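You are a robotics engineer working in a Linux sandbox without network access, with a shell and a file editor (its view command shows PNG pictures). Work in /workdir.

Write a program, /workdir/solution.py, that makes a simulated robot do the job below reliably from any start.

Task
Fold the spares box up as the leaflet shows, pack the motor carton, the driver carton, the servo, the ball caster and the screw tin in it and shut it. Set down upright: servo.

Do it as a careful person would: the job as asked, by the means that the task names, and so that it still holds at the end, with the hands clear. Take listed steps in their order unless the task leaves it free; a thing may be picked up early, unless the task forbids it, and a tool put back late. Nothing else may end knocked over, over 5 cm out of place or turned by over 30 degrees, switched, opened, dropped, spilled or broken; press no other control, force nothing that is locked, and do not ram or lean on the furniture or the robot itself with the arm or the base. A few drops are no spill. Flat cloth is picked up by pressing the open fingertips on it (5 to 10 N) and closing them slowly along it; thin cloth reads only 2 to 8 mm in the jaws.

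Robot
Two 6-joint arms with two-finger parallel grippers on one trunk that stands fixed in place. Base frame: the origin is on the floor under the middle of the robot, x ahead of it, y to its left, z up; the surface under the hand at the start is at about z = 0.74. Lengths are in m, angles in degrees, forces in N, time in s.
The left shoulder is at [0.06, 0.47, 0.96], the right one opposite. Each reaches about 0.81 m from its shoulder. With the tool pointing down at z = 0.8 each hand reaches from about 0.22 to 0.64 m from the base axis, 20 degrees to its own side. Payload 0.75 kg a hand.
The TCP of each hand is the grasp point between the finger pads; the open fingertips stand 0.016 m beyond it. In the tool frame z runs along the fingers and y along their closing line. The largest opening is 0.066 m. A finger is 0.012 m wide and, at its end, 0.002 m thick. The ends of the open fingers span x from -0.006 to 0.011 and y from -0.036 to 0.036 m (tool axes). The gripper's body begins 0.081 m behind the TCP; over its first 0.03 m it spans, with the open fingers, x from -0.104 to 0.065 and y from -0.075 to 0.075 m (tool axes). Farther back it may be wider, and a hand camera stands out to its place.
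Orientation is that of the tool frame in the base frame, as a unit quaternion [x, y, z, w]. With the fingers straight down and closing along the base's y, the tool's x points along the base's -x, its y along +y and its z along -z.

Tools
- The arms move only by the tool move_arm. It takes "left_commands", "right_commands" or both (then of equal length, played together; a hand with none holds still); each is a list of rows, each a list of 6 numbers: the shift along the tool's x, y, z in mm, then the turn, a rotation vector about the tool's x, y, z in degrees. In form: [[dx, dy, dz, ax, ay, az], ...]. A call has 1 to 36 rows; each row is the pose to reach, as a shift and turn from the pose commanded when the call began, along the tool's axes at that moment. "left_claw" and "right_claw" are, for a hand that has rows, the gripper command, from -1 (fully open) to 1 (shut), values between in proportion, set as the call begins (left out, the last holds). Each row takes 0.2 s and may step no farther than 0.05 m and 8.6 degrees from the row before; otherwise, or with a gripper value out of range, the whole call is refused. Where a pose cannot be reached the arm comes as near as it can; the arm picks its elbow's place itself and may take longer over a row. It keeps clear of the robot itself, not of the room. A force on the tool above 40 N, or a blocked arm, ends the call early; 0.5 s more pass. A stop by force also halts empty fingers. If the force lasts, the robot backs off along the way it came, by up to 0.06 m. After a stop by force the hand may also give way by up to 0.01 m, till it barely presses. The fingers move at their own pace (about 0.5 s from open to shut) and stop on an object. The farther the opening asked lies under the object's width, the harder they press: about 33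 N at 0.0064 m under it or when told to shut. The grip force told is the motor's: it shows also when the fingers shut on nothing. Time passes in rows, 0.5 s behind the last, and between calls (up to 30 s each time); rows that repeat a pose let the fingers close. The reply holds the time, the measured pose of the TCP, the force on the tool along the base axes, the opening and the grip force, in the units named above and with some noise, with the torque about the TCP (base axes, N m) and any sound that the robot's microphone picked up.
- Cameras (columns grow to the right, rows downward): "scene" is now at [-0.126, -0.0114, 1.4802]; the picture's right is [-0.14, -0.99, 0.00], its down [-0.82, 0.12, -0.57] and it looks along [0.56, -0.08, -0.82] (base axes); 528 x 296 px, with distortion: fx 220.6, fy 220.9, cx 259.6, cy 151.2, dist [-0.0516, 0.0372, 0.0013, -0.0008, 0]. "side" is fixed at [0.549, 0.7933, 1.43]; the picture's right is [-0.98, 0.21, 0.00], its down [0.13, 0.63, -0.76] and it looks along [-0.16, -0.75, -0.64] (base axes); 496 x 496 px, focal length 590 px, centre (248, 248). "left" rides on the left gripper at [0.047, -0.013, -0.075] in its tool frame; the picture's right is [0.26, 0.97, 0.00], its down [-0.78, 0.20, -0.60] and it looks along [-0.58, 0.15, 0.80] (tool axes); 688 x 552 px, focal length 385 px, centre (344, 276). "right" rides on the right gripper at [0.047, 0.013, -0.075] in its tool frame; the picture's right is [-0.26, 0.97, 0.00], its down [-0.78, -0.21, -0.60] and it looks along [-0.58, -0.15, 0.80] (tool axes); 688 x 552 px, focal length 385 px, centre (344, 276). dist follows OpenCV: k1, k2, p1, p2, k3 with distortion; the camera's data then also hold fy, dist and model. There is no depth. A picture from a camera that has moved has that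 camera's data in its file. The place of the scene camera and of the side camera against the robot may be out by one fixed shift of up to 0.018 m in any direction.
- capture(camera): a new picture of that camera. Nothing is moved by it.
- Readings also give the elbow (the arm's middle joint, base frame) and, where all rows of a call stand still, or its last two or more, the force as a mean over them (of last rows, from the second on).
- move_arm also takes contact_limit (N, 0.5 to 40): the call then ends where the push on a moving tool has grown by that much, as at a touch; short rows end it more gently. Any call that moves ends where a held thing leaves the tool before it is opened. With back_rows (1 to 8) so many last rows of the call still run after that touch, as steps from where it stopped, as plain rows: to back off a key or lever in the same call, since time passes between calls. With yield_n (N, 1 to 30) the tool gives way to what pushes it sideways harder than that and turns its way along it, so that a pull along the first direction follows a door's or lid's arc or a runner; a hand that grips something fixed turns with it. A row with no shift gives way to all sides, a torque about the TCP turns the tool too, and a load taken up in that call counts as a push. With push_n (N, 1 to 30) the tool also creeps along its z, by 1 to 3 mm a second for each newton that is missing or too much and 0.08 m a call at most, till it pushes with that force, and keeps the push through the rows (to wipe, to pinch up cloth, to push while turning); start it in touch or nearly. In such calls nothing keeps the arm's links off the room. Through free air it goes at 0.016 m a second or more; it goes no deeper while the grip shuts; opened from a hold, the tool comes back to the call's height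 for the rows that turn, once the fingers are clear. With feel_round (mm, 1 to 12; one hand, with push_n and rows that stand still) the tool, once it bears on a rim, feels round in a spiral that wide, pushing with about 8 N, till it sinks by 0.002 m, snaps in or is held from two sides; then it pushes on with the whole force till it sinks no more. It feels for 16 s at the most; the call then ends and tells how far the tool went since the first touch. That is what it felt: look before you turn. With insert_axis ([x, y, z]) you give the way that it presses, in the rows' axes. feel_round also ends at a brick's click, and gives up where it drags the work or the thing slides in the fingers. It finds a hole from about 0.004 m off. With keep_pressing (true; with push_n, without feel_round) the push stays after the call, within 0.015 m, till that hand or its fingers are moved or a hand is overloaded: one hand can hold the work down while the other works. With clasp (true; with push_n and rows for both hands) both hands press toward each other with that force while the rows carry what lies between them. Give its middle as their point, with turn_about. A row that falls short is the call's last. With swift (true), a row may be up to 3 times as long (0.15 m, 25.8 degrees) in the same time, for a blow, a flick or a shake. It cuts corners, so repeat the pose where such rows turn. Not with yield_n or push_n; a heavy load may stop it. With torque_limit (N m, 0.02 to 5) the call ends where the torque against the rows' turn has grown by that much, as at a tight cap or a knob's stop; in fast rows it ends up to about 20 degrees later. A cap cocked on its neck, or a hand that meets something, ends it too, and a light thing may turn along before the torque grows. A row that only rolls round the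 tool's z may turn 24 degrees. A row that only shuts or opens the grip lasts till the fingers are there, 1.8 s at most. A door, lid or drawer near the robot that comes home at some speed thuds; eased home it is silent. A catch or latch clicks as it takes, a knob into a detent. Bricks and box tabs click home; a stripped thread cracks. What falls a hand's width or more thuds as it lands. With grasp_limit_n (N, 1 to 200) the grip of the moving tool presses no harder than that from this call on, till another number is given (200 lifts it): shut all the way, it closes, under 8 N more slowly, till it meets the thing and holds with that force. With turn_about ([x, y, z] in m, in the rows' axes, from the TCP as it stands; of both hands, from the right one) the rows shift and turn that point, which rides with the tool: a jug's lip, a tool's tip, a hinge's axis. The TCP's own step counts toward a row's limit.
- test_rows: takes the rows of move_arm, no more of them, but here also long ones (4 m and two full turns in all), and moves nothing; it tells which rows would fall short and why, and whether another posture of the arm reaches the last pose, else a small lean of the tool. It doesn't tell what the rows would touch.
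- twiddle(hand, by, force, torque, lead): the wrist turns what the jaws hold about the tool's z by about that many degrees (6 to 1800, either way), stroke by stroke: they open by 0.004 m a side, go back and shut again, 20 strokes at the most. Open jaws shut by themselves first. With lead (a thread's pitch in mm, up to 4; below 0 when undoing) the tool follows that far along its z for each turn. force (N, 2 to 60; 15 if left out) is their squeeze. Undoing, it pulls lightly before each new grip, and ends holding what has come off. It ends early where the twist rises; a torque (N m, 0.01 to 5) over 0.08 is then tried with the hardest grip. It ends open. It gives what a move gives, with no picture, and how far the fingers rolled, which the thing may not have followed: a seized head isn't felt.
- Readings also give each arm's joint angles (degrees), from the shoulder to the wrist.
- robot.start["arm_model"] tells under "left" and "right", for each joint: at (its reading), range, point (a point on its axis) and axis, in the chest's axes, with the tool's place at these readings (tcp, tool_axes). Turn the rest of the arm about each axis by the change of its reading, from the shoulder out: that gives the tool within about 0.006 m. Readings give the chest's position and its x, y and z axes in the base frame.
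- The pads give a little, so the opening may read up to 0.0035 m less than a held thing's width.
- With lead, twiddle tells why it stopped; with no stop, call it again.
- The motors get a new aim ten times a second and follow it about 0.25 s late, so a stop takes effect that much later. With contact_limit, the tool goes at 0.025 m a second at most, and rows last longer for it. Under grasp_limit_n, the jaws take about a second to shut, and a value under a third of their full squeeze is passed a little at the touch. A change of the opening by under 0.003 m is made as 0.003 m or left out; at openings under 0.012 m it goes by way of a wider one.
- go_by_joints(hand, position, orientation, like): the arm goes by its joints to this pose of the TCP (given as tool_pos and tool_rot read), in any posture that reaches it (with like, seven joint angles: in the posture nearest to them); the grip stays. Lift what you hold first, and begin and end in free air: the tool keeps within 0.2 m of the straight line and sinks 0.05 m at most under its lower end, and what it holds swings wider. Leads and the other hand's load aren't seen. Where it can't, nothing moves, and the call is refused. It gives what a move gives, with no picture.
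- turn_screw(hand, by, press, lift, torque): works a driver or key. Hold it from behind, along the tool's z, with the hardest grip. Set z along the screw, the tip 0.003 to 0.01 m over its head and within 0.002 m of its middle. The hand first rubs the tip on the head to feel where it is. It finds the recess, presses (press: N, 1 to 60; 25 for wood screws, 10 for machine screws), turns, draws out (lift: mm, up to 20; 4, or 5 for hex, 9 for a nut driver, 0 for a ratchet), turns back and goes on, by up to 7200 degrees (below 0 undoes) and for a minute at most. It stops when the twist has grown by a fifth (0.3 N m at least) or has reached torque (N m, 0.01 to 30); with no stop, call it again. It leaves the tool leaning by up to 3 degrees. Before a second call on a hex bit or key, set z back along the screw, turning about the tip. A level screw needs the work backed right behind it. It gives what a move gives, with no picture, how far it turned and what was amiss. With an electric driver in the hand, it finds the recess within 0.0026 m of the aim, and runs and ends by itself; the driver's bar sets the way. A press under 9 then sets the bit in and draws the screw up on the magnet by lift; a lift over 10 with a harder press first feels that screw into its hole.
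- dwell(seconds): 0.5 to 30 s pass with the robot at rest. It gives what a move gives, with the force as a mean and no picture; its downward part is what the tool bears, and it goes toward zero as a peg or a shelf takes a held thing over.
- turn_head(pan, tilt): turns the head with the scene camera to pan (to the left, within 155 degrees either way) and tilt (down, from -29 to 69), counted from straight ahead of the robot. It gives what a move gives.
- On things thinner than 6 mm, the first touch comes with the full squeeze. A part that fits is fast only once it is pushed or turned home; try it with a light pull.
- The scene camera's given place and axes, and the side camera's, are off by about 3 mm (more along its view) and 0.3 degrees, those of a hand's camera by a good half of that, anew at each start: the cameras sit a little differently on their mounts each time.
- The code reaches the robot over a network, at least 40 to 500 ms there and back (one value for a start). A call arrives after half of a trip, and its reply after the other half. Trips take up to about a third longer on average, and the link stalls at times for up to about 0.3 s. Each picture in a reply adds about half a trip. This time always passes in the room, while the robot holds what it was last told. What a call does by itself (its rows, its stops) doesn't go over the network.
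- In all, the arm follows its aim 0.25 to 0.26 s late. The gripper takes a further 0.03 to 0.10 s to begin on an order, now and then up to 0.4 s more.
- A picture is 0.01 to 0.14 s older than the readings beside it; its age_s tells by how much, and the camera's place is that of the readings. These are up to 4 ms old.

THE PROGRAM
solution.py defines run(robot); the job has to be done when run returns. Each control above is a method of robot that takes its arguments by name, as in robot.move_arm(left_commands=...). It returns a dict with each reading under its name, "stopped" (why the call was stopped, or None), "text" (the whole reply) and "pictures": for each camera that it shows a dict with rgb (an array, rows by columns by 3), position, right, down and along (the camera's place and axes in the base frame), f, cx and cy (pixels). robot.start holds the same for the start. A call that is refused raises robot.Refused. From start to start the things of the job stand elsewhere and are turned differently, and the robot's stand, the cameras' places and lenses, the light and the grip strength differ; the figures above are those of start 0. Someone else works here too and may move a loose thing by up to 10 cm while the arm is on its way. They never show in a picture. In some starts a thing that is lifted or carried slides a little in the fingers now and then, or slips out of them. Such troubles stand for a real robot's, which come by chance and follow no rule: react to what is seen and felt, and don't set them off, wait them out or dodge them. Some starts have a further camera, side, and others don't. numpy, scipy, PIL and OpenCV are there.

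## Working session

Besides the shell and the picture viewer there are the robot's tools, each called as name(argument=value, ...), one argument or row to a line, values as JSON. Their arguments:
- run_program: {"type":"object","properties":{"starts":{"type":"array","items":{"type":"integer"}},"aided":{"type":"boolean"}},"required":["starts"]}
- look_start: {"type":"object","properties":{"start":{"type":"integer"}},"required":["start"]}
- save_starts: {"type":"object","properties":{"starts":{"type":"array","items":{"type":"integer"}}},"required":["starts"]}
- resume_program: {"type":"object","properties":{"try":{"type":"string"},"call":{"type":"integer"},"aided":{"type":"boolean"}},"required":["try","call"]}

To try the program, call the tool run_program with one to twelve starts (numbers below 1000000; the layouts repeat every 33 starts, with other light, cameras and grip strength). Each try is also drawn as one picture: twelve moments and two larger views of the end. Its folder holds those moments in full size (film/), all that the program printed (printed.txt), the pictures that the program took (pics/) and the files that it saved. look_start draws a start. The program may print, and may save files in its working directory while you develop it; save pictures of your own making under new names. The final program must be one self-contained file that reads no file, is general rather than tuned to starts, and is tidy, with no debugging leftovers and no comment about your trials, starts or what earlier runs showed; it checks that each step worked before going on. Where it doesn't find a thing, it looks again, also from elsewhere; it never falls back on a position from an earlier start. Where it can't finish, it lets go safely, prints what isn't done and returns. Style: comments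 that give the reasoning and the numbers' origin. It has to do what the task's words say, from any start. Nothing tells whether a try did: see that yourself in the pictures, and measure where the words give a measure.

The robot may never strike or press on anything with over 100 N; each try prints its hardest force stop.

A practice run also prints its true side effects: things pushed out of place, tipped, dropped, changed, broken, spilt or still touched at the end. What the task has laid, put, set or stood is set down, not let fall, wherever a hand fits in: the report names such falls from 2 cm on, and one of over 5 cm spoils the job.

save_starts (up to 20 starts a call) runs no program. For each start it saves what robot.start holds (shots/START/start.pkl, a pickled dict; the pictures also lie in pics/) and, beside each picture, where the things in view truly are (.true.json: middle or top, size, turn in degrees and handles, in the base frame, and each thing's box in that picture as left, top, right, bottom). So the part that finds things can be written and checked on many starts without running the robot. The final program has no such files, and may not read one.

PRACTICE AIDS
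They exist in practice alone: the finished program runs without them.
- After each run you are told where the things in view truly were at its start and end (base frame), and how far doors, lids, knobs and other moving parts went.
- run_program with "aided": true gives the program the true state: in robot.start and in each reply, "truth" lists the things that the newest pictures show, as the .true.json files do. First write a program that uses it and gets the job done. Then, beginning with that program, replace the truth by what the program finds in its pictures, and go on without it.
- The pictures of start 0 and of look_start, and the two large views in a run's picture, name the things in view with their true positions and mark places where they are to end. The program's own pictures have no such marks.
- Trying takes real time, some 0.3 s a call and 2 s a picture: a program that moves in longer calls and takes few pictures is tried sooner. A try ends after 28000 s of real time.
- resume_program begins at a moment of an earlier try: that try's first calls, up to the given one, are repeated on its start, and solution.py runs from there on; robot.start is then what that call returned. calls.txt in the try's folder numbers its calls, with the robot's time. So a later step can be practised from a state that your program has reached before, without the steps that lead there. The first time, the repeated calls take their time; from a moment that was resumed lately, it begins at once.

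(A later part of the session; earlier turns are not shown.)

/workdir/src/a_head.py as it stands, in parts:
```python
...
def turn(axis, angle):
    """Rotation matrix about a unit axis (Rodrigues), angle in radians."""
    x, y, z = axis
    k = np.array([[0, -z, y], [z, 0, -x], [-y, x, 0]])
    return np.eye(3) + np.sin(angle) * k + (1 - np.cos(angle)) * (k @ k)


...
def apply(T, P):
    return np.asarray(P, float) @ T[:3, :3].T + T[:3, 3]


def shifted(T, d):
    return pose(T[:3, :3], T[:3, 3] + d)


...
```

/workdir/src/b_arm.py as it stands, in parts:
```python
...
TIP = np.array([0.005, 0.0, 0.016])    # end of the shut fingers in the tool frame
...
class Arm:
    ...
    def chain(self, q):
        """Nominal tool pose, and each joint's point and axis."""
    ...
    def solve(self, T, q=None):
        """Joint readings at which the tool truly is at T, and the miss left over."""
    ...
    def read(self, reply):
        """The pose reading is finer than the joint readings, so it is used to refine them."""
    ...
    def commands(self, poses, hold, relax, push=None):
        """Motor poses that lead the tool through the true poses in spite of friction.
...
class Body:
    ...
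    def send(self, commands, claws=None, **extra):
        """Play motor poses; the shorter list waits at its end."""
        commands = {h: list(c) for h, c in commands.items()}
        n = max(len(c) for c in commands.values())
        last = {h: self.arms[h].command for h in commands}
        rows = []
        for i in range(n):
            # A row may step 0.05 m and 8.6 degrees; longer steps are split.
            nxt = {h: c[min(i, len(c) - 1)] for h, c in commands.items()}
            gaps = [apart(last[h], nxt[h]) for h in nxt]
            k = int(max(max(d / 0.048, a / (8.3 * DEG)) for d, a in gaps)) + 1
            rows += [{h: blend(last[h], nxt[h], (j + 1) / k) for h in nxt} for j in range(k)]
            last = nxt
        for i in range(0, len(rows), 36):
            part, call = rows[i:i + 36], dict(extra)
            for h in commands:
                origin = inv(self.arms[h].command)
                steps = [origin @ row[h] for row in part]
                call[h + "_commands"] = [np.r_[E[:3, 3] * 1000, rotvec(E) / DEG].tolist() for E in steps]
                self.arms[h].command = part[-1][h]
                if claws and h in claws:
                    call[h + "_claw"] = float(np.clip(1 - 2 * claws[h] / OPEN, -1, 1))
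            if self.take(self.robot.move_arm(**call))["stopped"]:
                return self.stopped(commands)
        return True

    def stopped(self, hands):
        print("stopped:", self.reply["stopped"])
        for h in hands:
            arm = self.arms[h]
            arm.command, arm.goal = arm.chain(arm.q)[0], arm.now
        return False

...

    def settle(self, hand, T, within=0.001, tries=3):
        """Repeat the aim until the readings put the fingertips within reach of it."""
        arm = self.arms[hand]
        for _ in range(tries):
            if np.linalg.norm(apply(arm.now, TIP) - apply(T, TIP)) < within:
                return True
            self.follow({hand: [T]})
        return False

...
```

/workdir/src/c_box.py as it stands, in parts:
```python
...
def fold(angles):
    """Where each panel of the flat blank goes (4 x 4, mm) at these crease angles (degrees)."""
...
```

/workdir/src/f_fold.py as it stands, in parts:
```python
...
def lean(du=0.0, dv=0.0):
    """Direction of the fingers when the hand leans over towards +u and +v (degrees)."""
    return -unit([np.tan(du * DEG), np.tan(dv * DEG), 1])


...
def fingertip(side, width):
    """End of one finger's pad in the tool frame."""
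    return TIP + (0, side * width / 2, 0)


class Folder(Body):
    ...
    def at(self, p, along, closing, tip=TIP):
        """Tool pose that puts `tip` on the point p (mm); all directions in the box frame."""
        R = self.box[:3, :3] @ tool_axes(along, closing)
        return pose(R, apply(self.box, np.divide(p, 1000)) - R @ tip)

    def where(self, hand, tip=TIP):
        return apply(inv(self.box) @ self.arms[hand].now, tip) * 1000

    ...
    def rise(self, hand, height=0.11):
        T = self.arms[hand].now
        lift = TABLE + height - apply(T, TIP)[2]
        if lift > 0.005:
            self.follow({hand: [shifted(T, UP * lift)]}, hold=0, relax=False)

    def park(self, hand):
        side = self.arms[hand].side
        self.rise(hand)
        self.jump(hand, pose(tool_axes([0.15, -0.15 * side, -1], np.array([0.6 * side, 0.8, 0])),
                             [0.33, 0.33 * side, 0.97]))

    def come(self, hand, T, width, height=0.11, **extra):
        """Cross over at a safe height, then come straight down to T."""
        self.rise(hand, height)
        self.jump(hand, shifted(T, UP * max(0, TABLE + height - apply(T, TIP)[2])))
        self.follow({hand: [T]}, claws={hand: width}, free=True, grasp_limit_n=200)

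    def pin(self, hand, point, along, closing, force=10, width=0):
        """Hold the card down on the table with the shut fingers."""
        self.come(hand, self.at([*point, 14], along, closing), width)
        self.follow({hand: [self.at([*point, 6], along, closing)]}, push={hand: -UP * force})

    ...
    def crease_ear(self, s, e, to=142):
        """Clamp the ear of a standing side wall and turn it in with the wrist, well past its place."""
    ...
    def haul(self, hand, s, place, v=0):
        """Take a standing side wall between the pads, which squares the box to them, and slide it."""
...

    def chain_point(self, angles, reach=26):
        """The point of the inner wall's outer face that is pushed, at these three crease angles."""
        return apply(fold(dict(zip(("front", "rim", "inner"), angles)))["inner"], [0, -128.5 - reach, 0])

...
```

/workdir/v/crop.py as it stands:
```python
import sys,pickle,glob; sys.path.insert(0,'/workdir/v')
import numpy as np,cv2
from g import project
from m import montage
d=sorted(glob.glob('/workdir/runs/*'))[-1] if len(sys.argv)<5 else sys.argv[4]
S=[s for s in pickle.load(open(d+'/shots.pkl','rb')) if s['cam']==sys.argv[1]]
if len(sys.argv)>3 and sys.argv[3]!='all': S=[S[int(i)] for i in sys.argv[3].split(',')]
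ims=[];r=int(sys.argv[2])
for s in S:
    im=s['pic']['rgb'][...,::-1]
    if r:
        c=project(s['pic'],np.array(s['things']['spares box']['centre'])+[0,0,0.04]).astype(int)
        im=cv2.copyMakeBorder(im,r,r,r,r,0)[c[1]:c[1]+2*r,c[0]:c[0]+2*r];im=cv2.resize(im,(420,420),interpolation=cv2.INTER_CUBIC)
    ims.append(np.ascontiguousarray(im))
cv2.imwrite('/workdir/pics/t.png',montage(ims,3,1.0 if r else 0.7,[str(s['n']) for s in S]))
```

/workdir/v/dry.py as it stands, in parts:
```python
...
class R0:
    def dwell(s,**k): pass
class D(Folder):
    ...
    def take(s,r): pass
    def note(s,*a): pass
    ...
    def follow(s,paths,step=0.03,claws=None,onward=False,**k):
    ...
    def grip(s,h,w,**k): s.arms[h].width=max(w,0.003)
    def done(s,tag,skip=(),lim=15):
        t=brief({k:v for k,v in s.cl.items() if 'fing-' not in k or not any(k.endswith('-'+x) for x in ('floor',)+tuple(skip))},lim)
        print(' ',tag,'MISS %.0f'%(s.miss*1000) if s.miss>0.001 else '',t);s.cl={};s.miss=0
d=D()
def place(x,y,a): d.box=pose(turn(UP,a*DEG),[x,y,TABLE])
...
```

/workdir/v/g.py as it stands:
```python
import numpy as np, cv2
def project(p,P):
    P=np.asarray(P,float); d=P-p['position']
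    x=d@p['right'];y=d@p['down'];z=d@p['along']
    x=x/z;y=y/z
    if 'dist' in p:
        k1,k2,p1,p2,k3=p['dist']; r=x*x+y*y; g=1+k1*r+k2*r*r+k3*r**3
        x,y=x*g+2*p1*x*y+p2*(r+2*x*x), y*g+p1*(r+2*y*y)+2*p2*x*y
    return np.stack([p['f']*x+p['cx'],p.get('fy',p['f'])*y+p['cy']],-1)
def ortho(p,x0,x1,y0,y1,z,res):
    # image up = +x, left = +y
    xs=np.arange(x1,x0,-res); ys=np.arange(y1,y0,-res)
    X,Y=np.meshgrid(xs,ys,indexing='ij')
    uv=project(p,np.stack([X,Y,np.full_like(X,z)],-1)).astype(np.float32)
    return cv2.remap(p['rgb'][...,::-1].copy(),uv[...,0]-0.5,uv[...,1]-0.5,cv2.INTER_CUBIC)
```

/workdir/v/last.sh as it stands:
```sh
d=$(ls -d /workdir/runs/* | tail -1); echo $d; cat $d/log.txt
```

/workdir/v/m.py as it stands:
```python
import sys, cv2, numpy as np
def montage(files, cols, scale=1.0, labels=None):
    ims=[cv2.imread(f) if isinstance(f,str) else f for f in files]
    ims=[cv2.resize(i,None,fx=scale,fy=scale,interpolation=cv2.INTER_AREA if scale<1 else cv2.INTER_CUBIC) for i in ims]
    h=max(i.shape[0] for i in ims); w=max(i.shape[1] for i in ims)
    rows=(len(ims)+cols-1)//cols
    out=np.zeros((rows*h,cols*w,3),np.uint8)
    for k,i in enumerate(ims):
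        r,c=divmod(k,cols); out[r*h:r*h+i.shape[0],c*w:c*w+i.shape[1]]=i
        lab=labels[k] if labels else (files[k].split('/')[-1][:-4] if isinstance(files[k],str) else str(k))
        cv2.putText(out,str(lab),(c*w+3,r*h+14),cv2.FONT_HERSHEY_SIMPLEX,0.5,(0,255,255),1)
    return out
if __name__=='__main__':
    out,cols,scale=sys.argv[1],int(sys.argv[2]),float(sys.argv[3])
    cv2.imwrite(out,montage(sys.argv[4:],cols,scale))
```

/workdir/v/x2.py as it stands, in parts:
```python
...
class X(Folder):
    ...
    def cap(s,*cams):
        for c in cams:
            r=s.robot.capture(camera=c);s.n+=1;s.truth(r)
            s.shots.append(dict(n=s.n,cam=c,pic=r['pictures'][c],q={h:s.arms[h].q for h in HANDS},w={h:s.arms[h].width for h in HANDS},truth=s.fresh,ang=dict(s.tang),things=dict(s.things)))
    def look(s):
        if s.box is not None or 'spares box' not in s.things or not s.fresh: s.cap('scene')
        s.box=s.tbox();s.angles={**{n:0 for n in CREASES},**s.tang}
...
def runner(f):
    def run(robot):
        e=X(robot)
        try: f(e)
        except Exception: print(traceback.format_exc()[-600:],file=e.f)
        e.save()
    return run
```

resume_program(
  try="031_start15",
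  call=164,
  aided=true,
)

```text
start 15: the program ran to its end; ended at 651 s after 88 calls; force stops 0; side effects: none; picture: runs/032_start15/film.png
truly, at the start (base frame, m): spares box middle [0.398, 0.004, 0.741], turned 11.0 degrees; motor carton middle [0.591, -0.226, 0.755], turned -20.0 degrees; spares box inside top [0.398, 0.006, 0.743], turned 11.0 degrees; driver carton middle [0.447, -0.222, 0.749], turned -128.0 degrees; servo middle [0.388, -0.228, 0.755], turned -94.0 degrees; ball caster middle [0.555, -0.151, 0.751], turned -4.0 degrees; screw tin middle [0.309, -0.207, 0.75], turned -152.0 degrees; spares box back wall middle [0.38, 0.102, 0.741], turned to -0.0 degrees (shut 90.0, open 0.0); spares box left side middle [0.286, -0.017, 0.741], turned to 0.0 degrees (shut 90.0, open 0.0); spares box left back ear middle [0.268, 0.08, 0.741], turned to 0.0 degrees (shut 90.0, open 0.0); spares box front wall middle [0.417, -0.093, 0.741], turned to -0.0 degrees (shut 90.0, open 0.0); spares box right side middle [0.511, 0.026, 0.741], turned to 0.0 degrees (shut 90.0, open 0.0); spares box left front ear middle [0.305, -0.117, 0.741], turned to -0.0 degrees (shut 90.0, open 0.0); spares box lid middle [0.363, 0.194, 0.741], turned to 0.0 degrees (shut 90.0, open 0.0); spares box right back ear middle [0.492, 0.123, 0.741], turned to 0.0 degrees (shut 90.0, open 0.0); spares box wall top middle [0.422, -0.119, 0.741], turned to -0.0 degrees (shut 90.0, open 0.0)
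truly, at the end (base frame, m): spares box middle [0.372, 0.123, 0.742], turned 0.0 degrees; motor carton middle [0.591, -0.226, 0.755], turned -20.0 degrees; spares box inside top [0.372, 0.124, 0.743], turned 0.0 degrees; driver carton middle [0.447, -0.222, 0.749], turned -128.0 degrees; servo middle [0.389, -0.198, 0.755], turned -94.0 degrees; ball caster middle [0.555, -0.151, 0.751], turned -4.0 degrees; screw tin middle [0.309, -0.207, 0.75], turned -152.0 degrees; spares box inner wall middle [0.372, 0.007, 0.803], turned to 4.8 degrees (shut 90.0, open 0.0); spares box wall top middle [0.372, 0.016, 0.78], turned to 14.5 degrees (shut 90.0, open 0.0); spares box front wall middle [0.372, 0.032, 0.759], turned to 50.7 degrees (shut 90.0, open 0.0); spares box right back ear middle [0.443, 0.2, 0.769], turned to 80.4 degrees (shut 90.0, open 0.0); spares box left back ear middle [0.299, 0.2, 0.769], turned to 80.7 degrees (shut 90.0, open 0.0); spares box back wall middle [0.371, 0.222, 0.742], turned to 0.1 degrees (shut 90.0, open 0.0); spares box left front ear middle [0.303, 0.046, 0.77], turned to 84.1 degrees (shut 90.0, open 0.0); spares box right side middle [0.468, 0.123, 0.764], turned to 77.2 degrees (shut 90.0, open 0.0); spares box left side middle [0.275, 0.122, 0.764], turned to 76.4 degrees (shut 90.0, open 0.0)
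truly, parts that move: spares box back wall turns from 90 (shut) to 0 (open) degrees: -0 at the start, -0.8 to 0.3 on the way, 0.1 at the end; spares box left side turns from 90 (shut) to 0 (open) degrees: 0 at the start, 0 to 88.6 on the way, 76.4 at the end; spares box left back ear turns from 90 (shut) to 0 (open) degrees: 0 at the start, 0 to 141.9 on the way, 80.7 at the end; spares box front wall turns from 90 (shut) to 0 (open) degrees: -0 at the start, -4.6 to 94.5 on the way, 50.7 at the end; spares box right side turns from 90 (shut) to 0 (open) degrees: 0 at the start, 0 to 86.9 on the way, 77.2 at the end; spares box left front ear turns from 90 (shut) to 0 (open) degrees: -0 at the start, -1.4 to 141.2 on the way, 84.1 at the end; spares box lid turns from 90 (shut) to 0 (open) degrees: 0 at the start, -0.4 to 0.2 on the way, -0.4 at the end; spares box right back ear turns from 90 (shut) to 0 (open) degrees: 0 at the start, -1.5 to 142.3 on the way, 80.4 at the end
```

```bash
cd /workdir && sh v/last.sh; python3 v/crop.py side 100 all
```

```text
/workdir/runs/032_start15
10 haul (0.360 0.165 0) nFE=79 fS=80 nBE=81 nS=82 nW=1 fBE=-1
15 pin (0.360 0.166 0) 
18 ear clamp (0.361 0.167 0) tip[96, -109, 20] F[-5, 5, -1] w2 
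20 ear over (0.360 0.168 1 t1) tip[70, -42, 23] F[6, -5, -4] w2 inner=2 fFE=142 front=-2 fS=86
24 ear (0.360 0.168 1) inner=0 fFE=80 front=-1 fS=79
      near: l:limdeg=5
27 ear clamp (0.360 0.168 1) tip[98, 112, 28] F[-4, 2, 0] w2 
29 ear over (0.361 0.168 0) tip[71, 44, 29] F[0, 1, 0] w2 fS=87 fBE=142
33 ear (0.361 0.168 1) fS=80 fBE=80
      near: l:fing-fS=6
41 down [  -0.3 -113.2    3.3] [  -0.2 -176.3    0.2] (0.360 0.166 0) 
42 shut [  -0.1 -115.9    3.1] [  -0.2 -174.1    0.4] (0.361 0.165 0) 
45 pinched (0.360 0.163 0) tip[-1, -130, 14] F[3, -2, 14] w32 inner=-1 rim=1
49 inner (0.360 0.173 0) 
59 under (0.361 0.174 0) tip[7, -155, 16] F[-3, -14, 4] w41 
60 raised (0.362 0.175 1) tip[-1, -34, 72] F[-6, -8, -1] w40 rim=12
64 raise (0.362 0.175 1) inner=6
      near: r:limdeg=15
74 haul (0.370 0.086 0) 
      near: l:limdeg=13 l:fing-fFE=1
80 up (0.371 0.085 0) tip[3, -63, 65] F[-2, -5, 11] w34 inner=-4 rim=6 fFE=113 front=94 nFE=114 fS=78
81 over (0.371 0.085 0) tip[5, -60, 51] F[0, -2, 9] w34 inner=4 rim=16 fFE=103 front=93 nFE=102
83 down (0.370 0.117 0) tip[0, -63, 18] F[-4, -6, 0] w34 fFE=84 front=55 nFE=84
84 squeezed (0.371 0.103 0) tip[0, -61, 21] F[-4, -7, 1] w2 inner=1 rim=9 fFE=89 front=88 nFE=89
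87 roll (0.372 0.123 0) inner=5 rim=14 fFE=84 front=51 nFE=84 nS=76
      near: r:table=7 r:limdeg=5 r:body-inner=14
```

```bash
cd /workdir && python3 - <<'E'
p='src/f_fold.py';s=open(p).read()
i=s.index('    def chain_point')
s=s[:i]+'''    def hold_ear(self, s, e, side, angle):
        """Tool pose with that ear between the pads; the wrist has the ear's whole turn before it."""
        frame = fold({("side", s): side, ("ear", s, e): angle})["ear", s, e]
        return self.at(apply(frame, [117.5 * s, 111.5 * e, CARD / 2]), -s * frame[:3, 0], -e * frame[:3, 2])

    def set_crease(self, e, ear, roll):
        """Hold the box by an ear and tip it over its front or rear edge: the table bends that crease."""
        hand, side = "left", ("side", ear[1])
        self.come(hand, self.hold_ear(*ear[1:], self.angles[side], self.angles[ear]), 0.03)
        self.grip(hand, 0)
        self.follow({hand: [self.hold_ear(*ear[1:], 88, 90)]}, step=0.005)
        self.roll(hand, (0, 76.5 * e), -e * U, np.linspace(0, roll, 12)[1:], step=0.015)
        self.take(self.robot.dwell(seconds=20))
        self.note("tipped", hand)
        self.roll(hand, (0, 76.5 * e), e * U, np.linspace(0, roll, 12)[1:], step=0.02)
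        self.grip(hand, 0.024)
        self.rise(hand)

    def pin_floor(self):
        self.pin("left", (0, 22), lean(0, 35), -U, 14)

    def roll_front(self):
        """The upper finger turns the inner wall over while the lower one backs the front wall."""
        hand, width = "right", 0.034
        start = np.array([self.angles[n] for n in ("front", "rim", "inner")])

        def upper(angles, tilt, back=0):
            edge = apply(fold(dict(zip(("front", "rim", "inner"), angles)))["inner"], [0, -171.7, 0])
            slope = max(110 - tilt, sum(angles)) * DEG
            tip = edge + 17 * np.array([0, np.cos(slope), -np.sin(slope)]) - back * V
            return self.at(tip, lean(0, -tilt), V, fingertip(1, width) + (0, 0.002, 0))

        def lower(z, tilt):
            return self.at([0, -78, z], lean(0, -tilt), V, fingertip(-1, width))

        self.come(hand, upper(start, 38, 14), width, height=0.13)
        way = [upper(start + s * ((88, 28, 32) - start), 38 + 7 * s) for s in np.linspace(0, 0.9, 10)]
        self.follow({hand: way[:5]}, step=0.008)
        self.note("half", hand)
        self.follow({hand: way[5:] + [lower(38, 45)]}, step=0.008, onward=True)
        self.note("up", hand)
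        self.follow({hand: [lower(38 - (45 - t) * 0.15, t) for t in (40, 35, 30, 25, 20, 15)]}, step=0.008, onward=True)
        self.note("over", hand)
        self.follow({"left": [shifted(self.arms["left"].now, self.box[:3, :3] @ (0, 0.03, 0.08))]})
        self.note("unpinned", hand)
        self.follow({hand: [lower(30, 7), lower(27, 0), lower(20, 0)]}, step=0.005, onward=True)
        self.note("down", hand)
        self.grip(hand, 0, rows=6)
        self.note("squeezed", hand)
        self.grip(hand, 0.03)
        self.rise(hand)
'''
open(p,'w').write(s)
E
cat > /tmp/t1.py <<'E'
import sys; sys.path.insert(0,'/workdir/v')
from dry import *
EARS=('nFE','fFE','nBE','fBE','inner','rim','front')
d.angles.update({('side',1):81,('side',-1):81,**{('ear',s,e):80 for s in (1,-1) for e in (1,-1)}})
for pl in ((0.36,0.17,0),(0.38,0.17,0)):
  place(*pl);print(pl);d.angles.update(front=0,rim=0,inner=0)
  for roll in (50,60,70):
    d.set_crease(FRONT,('ear',NEAR,REAR),roll);d.done('set %d'%roll,EARS,25)
for pl in ((0.37,0.085,0),):
  place(*pl);print(pl);d.angles.update(front=30,rim=0,inner=0);d.park('right');d.cl={}
  d.pin_floor();d.done('pin',EARS,25);d.roll_front();d.done('roll',EARS,45)
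E
time python3 /tmp/t1.py; sed -n 196,202p runs/032_start15/calls.txt
```

```text
(0.36, 0.17, 0)
  set 50  l:limdeg=16
  set 60  l:limdeg=0
  set 70 MISS 142 l:limdeg=0
(0.38, 0.17, 0)
  set 50  l:limdeg=15
  set 60 MISS 5 l:limdeg=0
  set 70 MISS 446 l:limdeg=0 l:elbowdeg=0 l:jumpdeg=11
(0.37, 0.085, 0)
  pin  l:body-lid=22 l:body-nBE=21 l:body-fBE=21
  roll  r:table=44 r:wristdeg=31 r:limdeg=7 r:body-inner=23 hands=36 r:jumpdeg=31 l:jumpdeg=40 l:wristdeg=31 l:limdeg=39
196 527.9 s move_arm
197 528.1 s capture
198 530.0 s move_arm
199 531.9 s go_by_joints
200 533.5 s go_by_joints
201 535.4 s move_arm
202 536.8 s move_arm
real	0m3.660s
user	0m3.691s
sys	0m0.104s
```

```bash
cd /workdir && cat > solution.py <<'E'
import sys; sys.path.insert(0,'/workdir/v')
from x2 import *
CH=('front','rim','inner')
def job(e):
    e.cap('scene')
    e.set_crease(FRONT,('ear',NEAR,REAR),55); e.done('set',('nBE',));e.cap('side')
    e.haul('left',FAR,(0.37,0.085,0),v=30);e.done('haul',('fS',))
    e.pin_floor();e.roll_front();e.done('roll',CH);e.cap('side')
run=runner(job)
E
```

```text
(no output)
```

resume_program(
  try="032_start15",
  call=199,
  aided=true,
)

```text
start 15: the program ran to its end; ended at 611 s after 34 calls; force stops 0; side effects: none; picture: runs/033_start15/film.png
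truly, at the start (base frame, m): spares box middle [0.398, 0.004, 0.741], turned 11.0 degrees; motor carton middle [0.591, -0.226, 0.755], turned -20.0 degrees; spares box inside top [0.398, 0.006, 0.743], turned 11.0 degrees; driver carton middle [0.447, -0.222, 0.749], turned -128.0 degrees; servo middle [0.388, -0.228, 0.755], turned -94.0 degrees; ball caster middle [0.555, -0.151, 0.751], turned -4.0 degrees; screw tin middle [0.309, -0.207, 0.75], turned -152.0 degrees; spares box back wall middle [0.38, 0.102, 0.741], turned to -0.0 degrees (shut 90.0, open 0.0); spares box left side middle [0.286, -0.017, 0.741], turned to 0.0 degrees (shut 90.0, open 0.0); spares box left back ear middle [0.268, 0.08, 0.741], turned to 0.0 degrees (shut 90.0, open 0.0); spares box front wall middle [0.417, -0.093, 0.741], turned to -0.0 degrees (shut 90.0, open 0.0); spares box right side middle [0.511, 0.026, 0.741], turned to 0.0 degrees (shut 90.0, open 0.0); spares box left front ear middle [0.305, -0.117, 0.741], turned to -0.0 degrees (shut 90.0, open 0.0); spares box lid middle [0.363, 0.194, 0.741], turned to 0.0 degrees (shut 90.0, open 0.0); spares box right back ear middle [0.492, 0.123, 0.741], turned to 0.0 degrees (shut 90.0, open 0.0); spares box wall top middle [0.422, -0.119, 0.741], turned to -0.0 degrees (shut 90.0, open 0.0)
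truly, at the end (base frame, m): spares box middle [0.372, 0.128, 0.742], turned 1.0 degrees; motor carton middle [0.591, -0.226, 0.755], turned -20.0 degrees; spares box inside top [0.372, 0.13, 0.743], turned 1.0 degrees; driver carton middle [0.447, -0.222, 0.749], turned -128.0 degrees; servo middle [0.388, -0.228, 0.755], turned -94.0 degrees; ball caster middle [0.555, -0.151, 0.751], turned -4.0 degrees; screw tin middle [0.309, -0.207, 0.75], turned -152.0 degrees; spares box inner wall middle [0.374, 0.03, 0.809], turned to 1.5 degrees (shut 90.0, open 0.0); spares box wall top middle [0.374, 0.029, 0.784], turned to 33.4 degrees (shut 90.0, open 0.0); spares box front wall middle [0.373, 0.04, 0.761], turned to 59.0 degrees (shut 90.0, open 0.0); spares box left back ear middle [0.296, 0.203, 0.771], turned to 84.2 degrees (shut 90.0, open 0.0); spares box right front ear middle [0.444, 0.056, 0.771], turned to 88.6 degrees (shut 90.0, open 0.0); spares box right back ear middle [0.445, 0.207, 0.77], turned to 80.4 degrees (shut 90.0, open 0.0); spares box left side middle [0.273, 0.127, 0.763], turned to 72.4 degrees (shut 90.0, open 0.0); spares box back wall middle [0.37, 0.228, 0.742], turned to 0.0 degrees (shut 90.0, open 0.0); spares box left front ear middle [0.302, 0.053, 0.772], turned to 88.5 degrees (shut 90.0, open 0.0)
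truly, parts that move: spares box back wall turns from 90 (shut) to 0 (open) degrees: -0 at the start, -1.4 to 0.4 on the way, 0 at the end; spares box left side turns from 90 (shut) to 0 (open) degrees: 0 at the start, 0 to 88.9 on the way, 72.4 at the end; spares box left back ear turns from 90 (shut) to 0 (open) degrees: 0 at the start, 0 to 92.1 on the way, 84.2 at the end; spares box front wall turns from 90 (shut) to 0 (open) degrees: -0 at the start, -4.6 to 103.7 on the way, 59 at the end; spares box right side turns from 90 (shut) to 0 (open) degrees: 0 at the start, 0 to 86.9 on the way, 72.7 at the end; spares box left front ear turns from 90 (shut) to 0 (open) degrees: -0 at the start, -0 to 149 on the way, 88.5 at the end; spares box lid turns from 90 (shut) to 0 (open) degrees: 0 at the start, -0.5 to 0.2 on the way, -0.4 at the end; spares box right back ear turns from 90 (shut) to 0 (open) degrees: 0 at the start, -1.4 to 142.3 on the way, 80.4 at the end
```

```bash
cd /workdir && sh v/last.sh; python3 v/crop.py side 100 all
```

```text
/workdir/runs/033_start15
7 tipped (0.361 0.128 3 t48) tip[-54, -14, 141] F[1, -2, 2] w2 fBE=80 fS=80 back=-1 nBE=92 fFE=80 nS=87 nFE=82 front=38
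11 set (0.360 0.167 2) back=0 nBE=85 nS=82 nFE=83 front=20
      near: l:limdeg=9
19 haul (0.369 0.083 0) rim=1
      near: l:limdeg=13 l:fing-fFE=0
25 half (0.369 0.084 0) tip[4, -138, 53] F[-2, -5, 1] w34 front=50 rim=8 inner=7
26 up (0.369 0.084 0) tip[3, -67, 53] F[0, -3, 3] w34 fFE=147 nS=70 nFE=133 front=100 rim=20 inner=10
27 over (0.369 0.084 0) tip[3, -60, 48] F[-5, -8, 6] w34 fFE=146 nFE=144 front=103 rim=54
28 unpinned (0.369 0.084 0) tip[3, -59, 49] F[-3, -5, 6] w34 fS=70 fFE=143
29 down (0.371 0.091 1) tip[6, -52, 51] F[2, 7, 23] w33 fS=71 fFE=148 nFE=148 rim=58 inner=9
30 squeezed (0.370 0.079 1) tip[5, -48, 52] F[-5, -6, 16] w0 fS=73 front=102 rim=61
33 roll (0.372 0.128 1) fFE=89 nS=72 nFE=88 front=59 rim=33 inner=2
      near: r:limdeg=7
```

View /workdir/runs/033_start15/film.png

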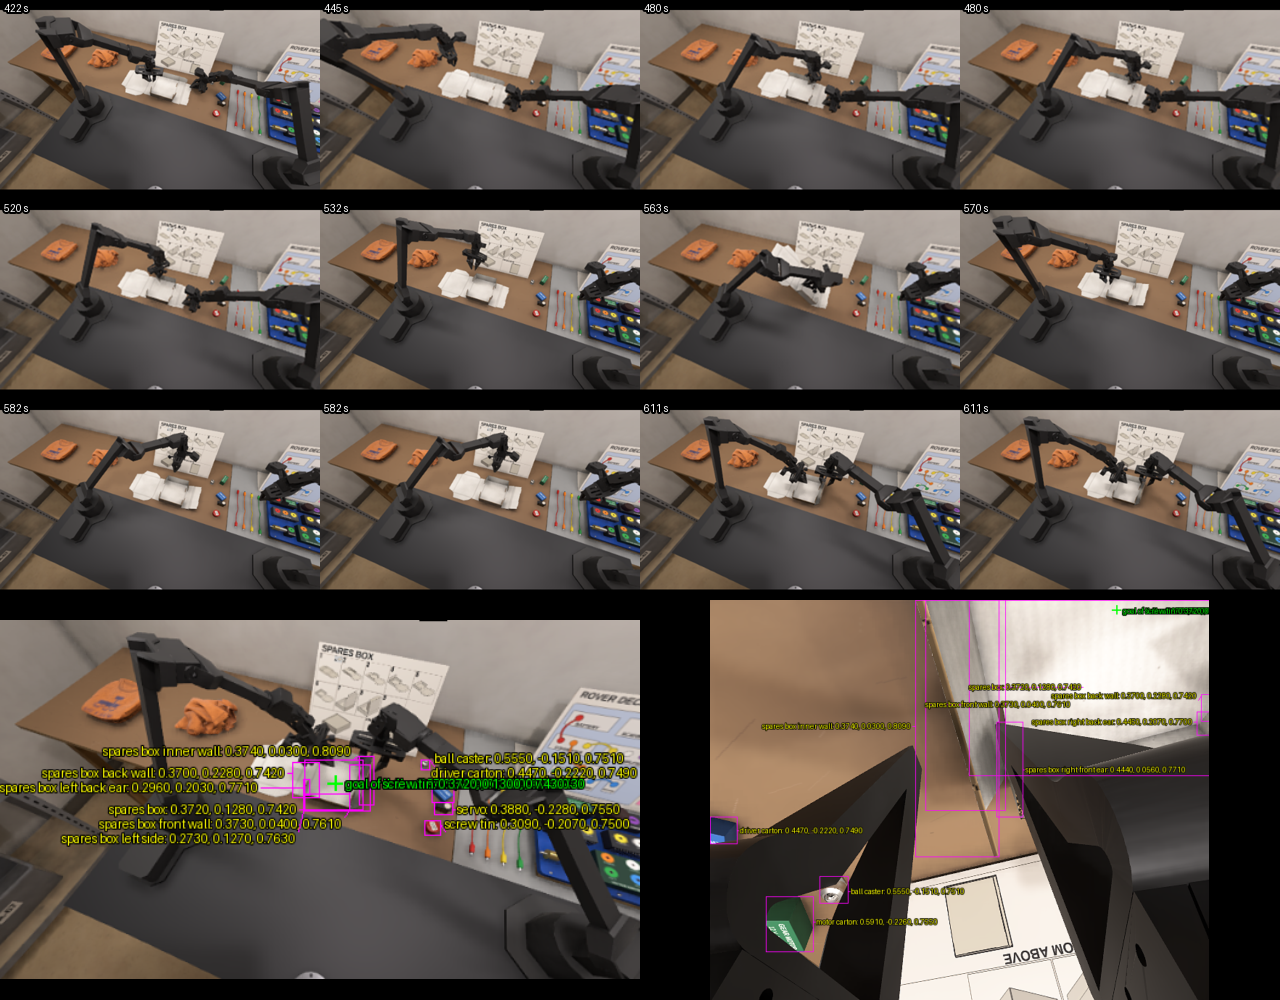

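```bash
cd /workdir
python3 - <<'E'
p='src/b_arm.py';s=open(p).read()
s=s.replace('''    def settle(self''','''    def press(self, hand, poses, push=(0, 0, 0), most=20, claws=None, **extra):
        """Go from pose to pose against a spring, finding the force it takes from the arm's give."""
        arm, push = self.arms[hand], np.array(push, float)
        for T in poses:
            if not self.follow({hand: [T]}, step=0.008, onward=True, push={hand: push}, hold=0, claws=claws, **extra):
                break
            C, points, axes = arm.chain(arm.q)
            J = np.cross(axes, apply(C, TIP) - points)
            push = push + 0.6 * np.linalg.solve(J.T / arm.STIFF @ J, apply(T, TIP) - apply(arm.now, TIP))
            push *= min(1, most / max(np.linalg.norm(push), 1e-6))
            self.note("  press %s %s" % (push.round(), (1000 * (apply(arm.now, TIP) - apply(T, TIP))).round()), hand)
        return push

    def settle(self''')
open(p,'w').write(s)
p='src/f_fold.py';s=open(p).read()
i=s.index('    def roll_front')
s=s[:i]+'''    def roll_front(self):
        """The upper finger turns the inner wall over while the lower one backs the front wall."""
        hand = "right"
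        start = [self.angles[n] for n in ("front", "rim", "inner")]

        def upper(angles, tilt, width, reach=35, back=0):
            edge = apply(fold(dict(zip(("front", "rim", "inner"), angles)))["inner"], [0, -171.7, 0])
            slope = max(110 - tilt, sum(angles))
            reach = np.interp(sum(angles), [50, 90], [28, reach])
            tip = edge + (43.2 - reach) * np.array([0, np.cos(slope * DEG), -np.sin(slope * DEG)]) - back * V
            return self.at(tip, lean(0, -tilt), V, fingertip(1, width))

        self.come(hand, upper(start, 38, 0.044, back=14), 0.044, height=0.13)
        way = [upper(a, 38, 0.044) for a in (start, (35, 7, 6), (50, 11, 9), (58, 15, 12), (65, 20, 15))]
        self.follow({hand: way}, step=0.008)
        self.note("half", hand)
        push = self.press(hand, [upper(a, t, 0.044) for a, t in (
            ((71, 24, 19), 40), ((77, 28, 23), 42), ((81, 33, 27), 44), ((84, 37, 30), 44), ((86, 42, 36), 34),
            ((87, 48, 42), 25), ((88, 52, 46), 21), ((88, 56, 50), 19))], self.box[:3, :3] @ (0, 2, -1))
        push = self.press(hand, [upper(a, t, 0.034, r) for a, t, r in (
            ((88, 60, 54), 16, 28), ((88, 66, 60), 16, 30), ((88, 72, 66), 16, 32))], push, claws={hand: 0.034})
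        self.follow({"left": [shifted(self.arms["left"].now, self.box[:3, :3] @ (0, 0.03, 0.08))]})
        self.note("unpinned", hand)
        push = self.press(hand, [upper((88, 72, 66), t, 0.034, 32) for t in (8, 0)], push)
        self.follow({hand: [self.at([0, -73, 24], -Z, V)] * 3}, claws={hand: 0}, onward=True, hold=3)
        self.note("squeezed", hand)
        self.grip(hand, 0.03)
        self.rise(hand)
'''
open(p,'w').write(s)
E
cat > solution.py <<'E'
import sys; sys.path.insert(0,'/workdir/v')
from x2 import *
CH=('front','rim','inner')
def job(e):
    e.cap('scene')
    e.pin_floor();e.roll_front();e.done('roll',CH);e.cap('side')
run=runner(job)
E
sed -n 216,220p runs/033_start15/calls.txt
```

```text
216 579.8 s move_arm
217 581.3 s move_arm
218 581.5 s capture
219 584.4 s go_by_joints
220 586.4 s move_arm
```

resume_program(
  try="033_start15",
  call=218,
  aided=true,
)

```text
start 15: the program ran to its end; ended at 620 s after 26 calls; force stops 1, the hardest at 40 N; side effects: none; picture: runs/034_start15/film.png
truly, at the start (base frame, m): spares box middle [0.398, 0.004, 0.741], turned 11.0 degrees; motor carton middle [0.591, -0.226, 0.755], turned -20.0 degrees; spares box inside top [0.398, 0.006, 0.743], turned 11.0 degrees; driver carton middle [0.447, -0.222, 0.749], turned -128.0 degrees; servo middle [0.388, -0.228, 0.755], turned -94.0 degrees; ball caster middle [0.555, -0.151, 0.751], turned -4.0 degrees; screw tin middle [0.309, -0.207, 0.75], turned -152.0 degrees; spares box back wall middle [0.38, 0.102, 0.741], turned to -0.0 degrees (shut 90.0, open 0.0); spares box left side middle [0.286, -0.017, 0.741], turned to 0.0 degrees (shut 90.0, open 0.0); spares box left back ear middle [0.268, 0.08, 0.741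], turned to 0.0 degrees (shut 90.0, open 0.0); spares box front wall middle [0.417, -0.093, 0.741], turned to -0.0 degrees (shut 90.0, open 0.0); spares box right side middle [0.511, 0.026, 0.741], turned to 0.0 degrees (shut 90.0, open 0.0); spares box left front ear middle [0.305, -0.117, 0.741], turned to -0.0 degrees (shut 90.0, open 0.0); spares box lid middle [0.363, 0.194, 0.741], turned to 0.0 degrees (shut 90.0, open 0.0); spares box right back ear middle [0.492, 0.123, 0.741], turned to 0.0 degrees (shut 90.0, open 0.0); spares box wall top middle [0.422, -0.119, 0.741], turned to -0.0 degrees (shut 90.0, open 0.0)
truly, at the end (base frame, m): spares box middle [0.37, 0.139, 0.742], turned 1.0 degrees; motor carton middle [0.591, -0.226, 0.755], turned -20.0 degrees; spares box inside top [0.37, 0.141, 0.743], turned 1.0 degrees; driver carton middle [0.447, -0.222, 0.749], turned -128.0 degrees; servo middle [0.388, -0.228, 0.755], turned -94.0 degrees; ball caster middle [0.555, -0.151, 0.751], turned -4.0 degrees; screw tin middle [0.309, -0.207, 0.75], turned -152.0 degrees; spares box inner wall middle [0.371, 0.008, 0.79], turned to 8.4 degrees (shut 90.0, open 0.0); spares box wall top middle [0.371, 0.022, 0.769], turned to 14.1 degrees (shut 90.0, open 0.0); spares box front wall middle [0.37, 0.043, 0.754], turned to 33.4 degrees (shut 90.0, open 0.0); spares box right side middle [0.466, 0.14, 0.764], turned to 78.4 degrees (shut 90.0, open 0.0); spares box right front ear middle [0.438, 0.063, 0.769], turned to 83.8 degrees (shut 90.0, open 0.0); spares box right back ear middle [0.44, 0.217, 0.769], turned to 80.4 degrees (shut 90.0, open 0.0); spares box left front ear middle [0.303, 0.062, 0.768], turned to 83.6 degrees (shut 90.0, open 0.0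); spares box left back ear middle [0.299, 0.214, 0.768], turned to 84.0 degrees (shut 90.0, open 0.0); spares box left side middle [0.274, 0.138, 0.764], turned to 80.7 degrees (shut 90.0, open 0.0)
truly, parts that move: spares box back wall turns from 90 (shut) to 0 (open) degrees: -0 at the start, -1.4 to 0.4 on the way, 0 at the end; spares box left side turns from 90 (shut) to 0 (open) degrees: 0 at the start, 0 to 88.9 on the way, 80.7 at the end; spares box left back ear turns from 90 (shut) to 0 (open) degrees: 0 at the start, 0 to 92.1 on the way, 84 at the end; spares box front wall turns from 90 (shut) to 0 (open) degrees: -0 at the start, -0 to 70.7 on the way, 33.4 at the end; spares box right side turns from 90 (shut) to 0 (open) degrees: 0 at the start, 0 to 79.6 on the way, 78.4 at the end; spares box left front ear turns from 90 (shut) to 0 (open) degrees: -0 at the start, -0 to 83.9 on the way, 83.6 at the end; spares box lid turns from 90 (shut) to 0 (open) degrees: 0 at the start, -0.5 to 0 on the way, -0.5 at the end; spares box right back ear turns from 90 (shut) to 0 (open) degrees: 0 at the start, 0 to 80.5 on the way, 80.4 at the end
stopped: stopped in row 7 (right hand): the force on the tool passed its limit at 40 N (the readings are from after the stop); the commanded pose is now the measured one
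```

```bash
cd /workdir && sh v/last.sh; python3 v/crop.py side 100 all
```

```text
/workdir/runs/034_start15
   # taken
   # stopped in row 7 (right hand): the force on the tool passed its limit at 40 N (the readings are from after the stop); the commanded pose is now the measured one
7 half (0.369 0.093 0) tip[3, -109, 78] F[-2, -4, -1] w44 fS=78 fBE=80 fFE=84 front=71 nBE=84 rim=7 nS=81 nFE=83 inner=6
8   press [ 0.  3. -4.] [2. 3. 8.] (0.369 0.102 0) tip[2, -91, 77] F[-9, -11, 5] w44 front=51 rim=2 inner=2
9   press [ 1.  3. -6.] [1. 1. 4.] (0.368 0.113 0) tip[1, -79, 70] F[-8, -11, 6] w44 front=48
10   press [ 1.  4. -7.] [ 0. -0.  1.] (0.368 0.122 0) tip[0, -70, 61] F[-8, -11, 6] w44 front=43 nFE=84
11   press [ 1.  4. -7.] [-1.  0.  0.] (0.368 0.130 0) tip[-1, -63, 55] F[-8, -12, 6] w44 front=40
12   press [ 1.  4. -7.] [-1.  1.  0.] (0.368 0.131 0) tip[-1, -60, 51] F[-11, -13, 3] w44 front=41
13   press [ 1.  4. -7.] [0. 1. 1.] (0.368 0.133 0) tip[0, -58, 46] F[-10, -16, 2] w44 front=42
14   press [ 1.  3. -7.] [0. 1. 1.] (0.368 0.138 0) tip[0, -57, 42] F[-11, -16, 2] w44 front=41
15   press [ 1.  3. -7.] [1. 0. 0.] (0.368 0.141 0) tip[1, -58, 37] F[-11, -18, 2] w44 front=37
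16   press [ 1.  2. -6.] [-0.  1. -0.] (0.368 0.144 0) tip[0, -61, 36] F[-9, -14, 2] w34 front=39
17   press [ 0.  2. -6.] [1. 1. 1.] (0.368 0.144 0) tip[1, -62, 31] F[-9, -13, 5] w34 front=37
18   press [ 0.  1. -6.] [0. 1. 0.] (0.368 0.144 0) tip[0, -64, 23] F[0, 2, 5] w34 front=34
19 unpinned (0.368 0.144 0) tip[0, -64, 21] F[0, 1, 5] w34 
20   press [ 0.  1. -6.] [-1.  0.  0.] (0.367 0.145 0) tip[-1, -65, 25] F[-12, -19, 4] w34 front=36
21   press [-0.  1. -6.] [-0.  2.  2.] (0.367 0.145 0) tip[0, -63, 28] F[-13, -22, 3] w34 front=38 rim=6 inner=5
22 squeezed (0.369 0.128 0) tip[2, -68, 34] F[5, 10, 0] w2 front=39 rim=33 inner=17
25 roll (0.370 0.139 1) front=33 rim=14 inner=8
      near: r:limdeg=9
```

```bash
cd /workdir && python3 - <<'E'
p='src/f_fold.py';s=open(p).read()
a=s.index('        self.come(hand, upper(start, 38, 0.044');b=s.index('        self.note("half"')
s=s[:a]+'''        self.come(hand, upper(start, 38, 0, back=14), 0, height=0.13)
        self.follow({hand: [upper(a, 38, 0) for a in (start, (35, 7, 6), (50, 11, 9))]}, step=0.008)
        self.note("third", hand)
        self.follow({hand: [upper((50, 11, 9), 38, 0.044)]}, onward=True, hold=2, relax=False)
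        self.follow({hand: [upper(a, 38, 0.044) for a in ((58, 15, 12), (65, 20, 15))]}, step=0.008, onward=True, claws={hand: 0.044})
'''+s[b:]
open(p,'w').write(s)
p='src/b_arm.py';s=open(p).read()
s=s.replace("return self.stopped(commands)","return self.stopped(HANDS)")
open(p,'w').write(s)
E
```

```text
(no output)
```

resume_program(
  try="033_start15",
  call=218,
  aided=true,
)

```text
start 15: the program ran to its end; ended at 621 s after 28 calls; force stops 1, the hardest at 40 N; side effects: none; picture: runs/035_start15/film.png
truly, at the start (base frame, m): spares box middle [0.398, 0.004, 0.741], turned 11.0 degrees; motor carton middle [0.591, -0.226, 0.755], turned -20.0 degrees; spares box inside top [0.398, 0.006, 0.743], turned 11.0 degrees; driver carton middle [0.447, -0.222, 0.749], turned -128.0 degrees; servo middle [0.388, -0.228, 0.755], turned -94.0 degrees; ball caster middle [0.555, -0.151, 0.751], turned -4.0 degrees; screw tin middle [0.309, -0.207, 0.75], turned -152.0 degrees; spares box back wall middle [0.38, 0.102, 0.741], turned to -0.0 degrees (shut 90.0, open 0.0); spares box left side middle [0.286, -0.017, 0.741], turned to 0.0 degrees (shut 90.0, open 0.0); spares box left back ear middle [0.268, 0.08, 0.741], turned to 0.0 degrees (shut 90.0, open 0.0); spares box front wall middle [0.417, -0.093, 0.741], turned to -0.0 degrees (shut 90.0, open 0.0); spares box right side middle [0.511, 0.026, 0.741], turned to 0.0 degrees (shut 90.0, open 0.0); spares box left front ear middle [0.305, -0.117, 0.741], turned to -0.0 degrees (shut 90.0, open 0.0); spares box lid middle [0.363, 0.194, 0.741], turned to 0.0 degrees (shut 90.0, open 0.0); spares box right back ear middle [0.492, 0.123, 0.741], turned to 0.0 degrees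 (shut 90.0, open 0.0); spares box wall top middle [0.422, -0.119, 0.741], turned to -0.0 degrees (shut 90.0, open 0.0)
truly, at the end (base frame, m): spares box middle [0.371, 0.081, 0.742], turned 1.0 degrees; motor carton middle [0.591, -0.226, 0.755], turned -20.0 degrees; spares box inside top [0.371, 0.083, 0.743], turned 1.0 degrees; driver carton middle [0.447, -0.222, 0.749], turned -128.0 degrees; servo middle [0.388, -0.228, 0.755], turned -94.0 degrees; ball caster middle [0.555, -0.151, 0.751], turned -4.0 degrees; screw tin middle [0.309, -0.207, 0.75], turned -152.0 degrees; spares box inner wall middle [0.373, -0.012, 0.806], turned to 7.5 degrees (shut 90.0, open 0.0); spares box right back ear middle [0.439, 0.16, 0.767], turned to 80.4 degrees (shut 90.0, open 0.0); spares box wall top middle [0.373, -0.021, 0.782], turned to 48.3 degrees (shut 90.0, open 0.0); spares box left back ear middle [0.3, 0.156, 0.767], turned to 84.3 degrees (shut 90.0, open 0.0); spares box back wall middle [0.369, 0.18, 0.742], turned to -0.0 degrees (shut 90.0, open 0.0); spares box front wall middle [0.373, -0.009, 0.76], turned to 54.9 degrees (shut 90.0, open 0.0); spares box right front ear middle [0.439, 0.006, 0.768], turned to 84.6 degrees (shut 90.0, open 0.0); spares box left front ear middle [0.306, 0.004, 0.768], turned to 84.3 degrees (shut 90.0, open 0.0); spares box right side middle [0.465, 0.083, 0.764], turned to 82.5 degrees (shut 90.0, open 0.0)
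truly, parts that move: spares box back wall turns from 90 (shut) to 0 (open) degrees: -0 at the start, -0.1 to 0.4 on the way, -0 at the end; spares box left side turns from 90 (shut) to 0 (open) degrees: 0 at the start, 0 to 81.6 on the way, 78.6 at the end; spares box left back ear turns from 90 (shut) to 0 (open) degrees: 0 at the start, 0 to 84.7 on the way, 84.3 at the end; spares box front wall turns from 90 (shut) to 0 (open) degrees: -0 at the start, -0 to 95.8 on the way, 54.9 at the end; spares box right side turns from 90 (shut) to 0 (open) degrees: 0 at the start, 0 to 91.4 on the way, 82.5 at the end; spares box left front ear turns from 90 (shut) to 0 (open) degrees: -0 at the start, -0 to 127.8 on the way, 84.3 at the end; spares box lid turns from 90 (shut) to 0 (open) degrees: 0 at the start, -0.5 to 0 on the way, -0.5 at the end; spares box right back ear turns from 90 (shut) to 0 (open) degrees: 0 at the start, 0 to 80.4 on the way, 80.4 at the end
stopped: stopped in row 1 (right hand): the force on the tool passed its limit at 40 N (the readings are from after the stop); the commanded pose is now the measured one
```

```bash
cd /workdir && sh v/last.sh; python3 v/crop.py side 100 all
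```

```text
/workdir/runs/035_start15
   # taken
7 third (0.369 0.083 0) tip[1, -124, 67] F[4, 2, -2] w0 fS=79 fBE=80 fFE=80 front=52 nBE=85 rim=8 nS=82 nFE=83 inner=6
9 half (0.369 0.083 0) tip[1, -112, 69] F[0, -1, 0] w44 fFE=86 front=75 nS=81 nFE=86
10   press [-0.  2. -1.] [ 0. -0. -0.] (0.369 0.083 0) tip[0, -95, 69] F[-8, -12, 5] w44 fFE=89 front=86 nFE=89
11   press [-0.  1. -1.] [-0.  1.  0.] (0.369 0.083 0) tip[0, -80, 66] F[-8, -11, 6] w44 fFE=103 front=93 rim=11 nFE=106 inner=9
12   press [-0.  1. -1.] [0. 0. 1.] (0.369 0.083 0) tip[0, -70, 61] F[-8, -14, 8] w44 fFE=111 front=94 rim=21 nS=79 nFE=118 inner=13
13   press [ 0.  3. -2.] [ 0. -1.  1.] (0.369 0.083 0) tip[0, -64, 57] F[-8, -14, 8] w44 fFE=117 rim=32 nS=78
14   press [-0.  2. -2.] [0. 1. 0.] (0.369 0.083 0) tip[0, -59, 51] F[-9, -15, 6] w44 fFE=119 rim=48 nS=77
15   press [ 1.  3. -4.] [0. 1. 4.] (0.369 0.083 0) tip[0, -58, 50] F[-11, -19, 9] w44 fFE=123 front=96 rim=55
16   press [ 2.  6. -9.] [1. 1. 9.] (0.369 0.083 0) tip[1, -57, 50] F[-15, -26, 17] w43 fFE=124 nFE=119 inner=16
   # stopped in row 1 (right hand): the force on the tool passed its limit at 40 N (the readings are from after the stop); the commanded pose is now the measured one
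18   press [  3.   7. -14.] [ 3.  7. 14.] (0.370 0.085 0) tip[3, -55, 51] F[-13, -22, 12] w35 fFE=128 rim=58 nFE=124
19   press [  3.   7. -18.] [ 3.  9. 21.] (0.371 0.087 0) tip[3, -54, 50] F[-4, -7, 21] w35 
20   press [  3.   6. -19.] [ 5. 13. 27.] (0.372 0.089 1) tip[5, -51, 49] F[5, 6, 31] w36 fFE=127 nS=79 nFE=125 inner=18
21 unpinned (0.372 0.089 1) tip[5, -51, 48] F[4, 5, 29] w36 rim=59 nFE=126
22   press [  2.   3. -20.] [ 5. 14. 26.] (0.372 0.089 1) tip[5, -51, 50] F[-11, -17, 25] w35 fFE=128 rim=60 nFE=127
23   press [  1.   1. -20.] [ 5. 14. 25.] (0.372 0.089 1) tip[5, -52, 52] F[-10, -19, 22] w35 fS=80 rim=61
24 squeezed (0.370 0.074 1) tip[3, -62, 47] F[-3, -5, 4] w0 fS=91 fFE=112 front=83 rim=87 nFE=113 inner=17
27 roll (0.371 0.081 1) fS=82 fFE=85 front=55 rim=48 nFE=84 inner=8
      near: r:limdeg=9
```

```bash
cd /workdir
cat >> src/f_fold.py <<'E'

    def lay_over(self, panel, point, length, last=0.024, tilt=20, hold=20):
        """One finger holds the parent down while the other, higher one closes and lays the panel over."""
        hand, out = "left", PANELS[panel][2]
        closing = out * np.sign(out @ (U - V))
        side = np.sign(closing @ out)
        along = turn(np.cross(out, Z), tilt * DEG) @ -Z

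        def place(width, z=CARD):
            return self.at(np.r_[point, z] - (length - 2) * out, along, closing, fingertip(-side, width))

        self.come(hand, place(OPEN, 12), OPEN)
        widths = np.linspace(OPEN, last, 6)
        for w in widths:
            self.follow({hand: [place(w)]}, claws={hand: w}, push={hand: -UP * 10}, onward=True)
            self.note("lay %s" % self.where(hand, fingertip(-side, w)).round(), hand)
        self.take(self.robot.dwell(seconds=hold))
        self.note("held", hand)
        for w in widths[-2::-1]:
            self.follow({hand: [place(w)]}, claws={hand: w}, push={hand: -UP * 3}, onward=True, hold=0)
        self.rise(hand)
E
cat > solution.py <<'E'
import sys; sys.path.insert(0,'/workdir/v')
from x2 import *
CH=('front','rim','inner')
def job(e):
    e.cap('scene');e.haul('left',FAR,(0.388,0.17,0));e.done('haul',('fS',))
    for s in (NEAR,FAR):
        e.lay_over(('side',s),(91.5*s,0),46);e.done('laid',('nS','fS'))
    e.haul('left',FAR,(0.36,0.17,0));e.done('haul',('fS',));e.park('left')
    for s,p,al,r in ((NEAR,(72,-162),lean(20,-42),30),(FAR,(-55,-158),lean(0,-40),0)):
        e.pin('right',p,al,turn(al,r*DEG)@np.cross(Z,al),8); e.done('pin',CH)
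        for k in (FRONT,REAR):
            e.crease_ear(s,k); e.done('ear',('nFE','fFE','nBE','fBE'))
        e.park('left')
    e.park('right');e.look()
    e.set_crease(FRONT,('ear',NEAR,REAR),55); e.done('set',('nBE',))
    e.haul('left',FAR,(0.37,0.085,0),v=30);e.done('haul',('fS',))
    e.pin_floor();e.roll_front();e.done('roll',CH);e.cap('side')
run=runner(job)
E
```

```text
(no output)
```

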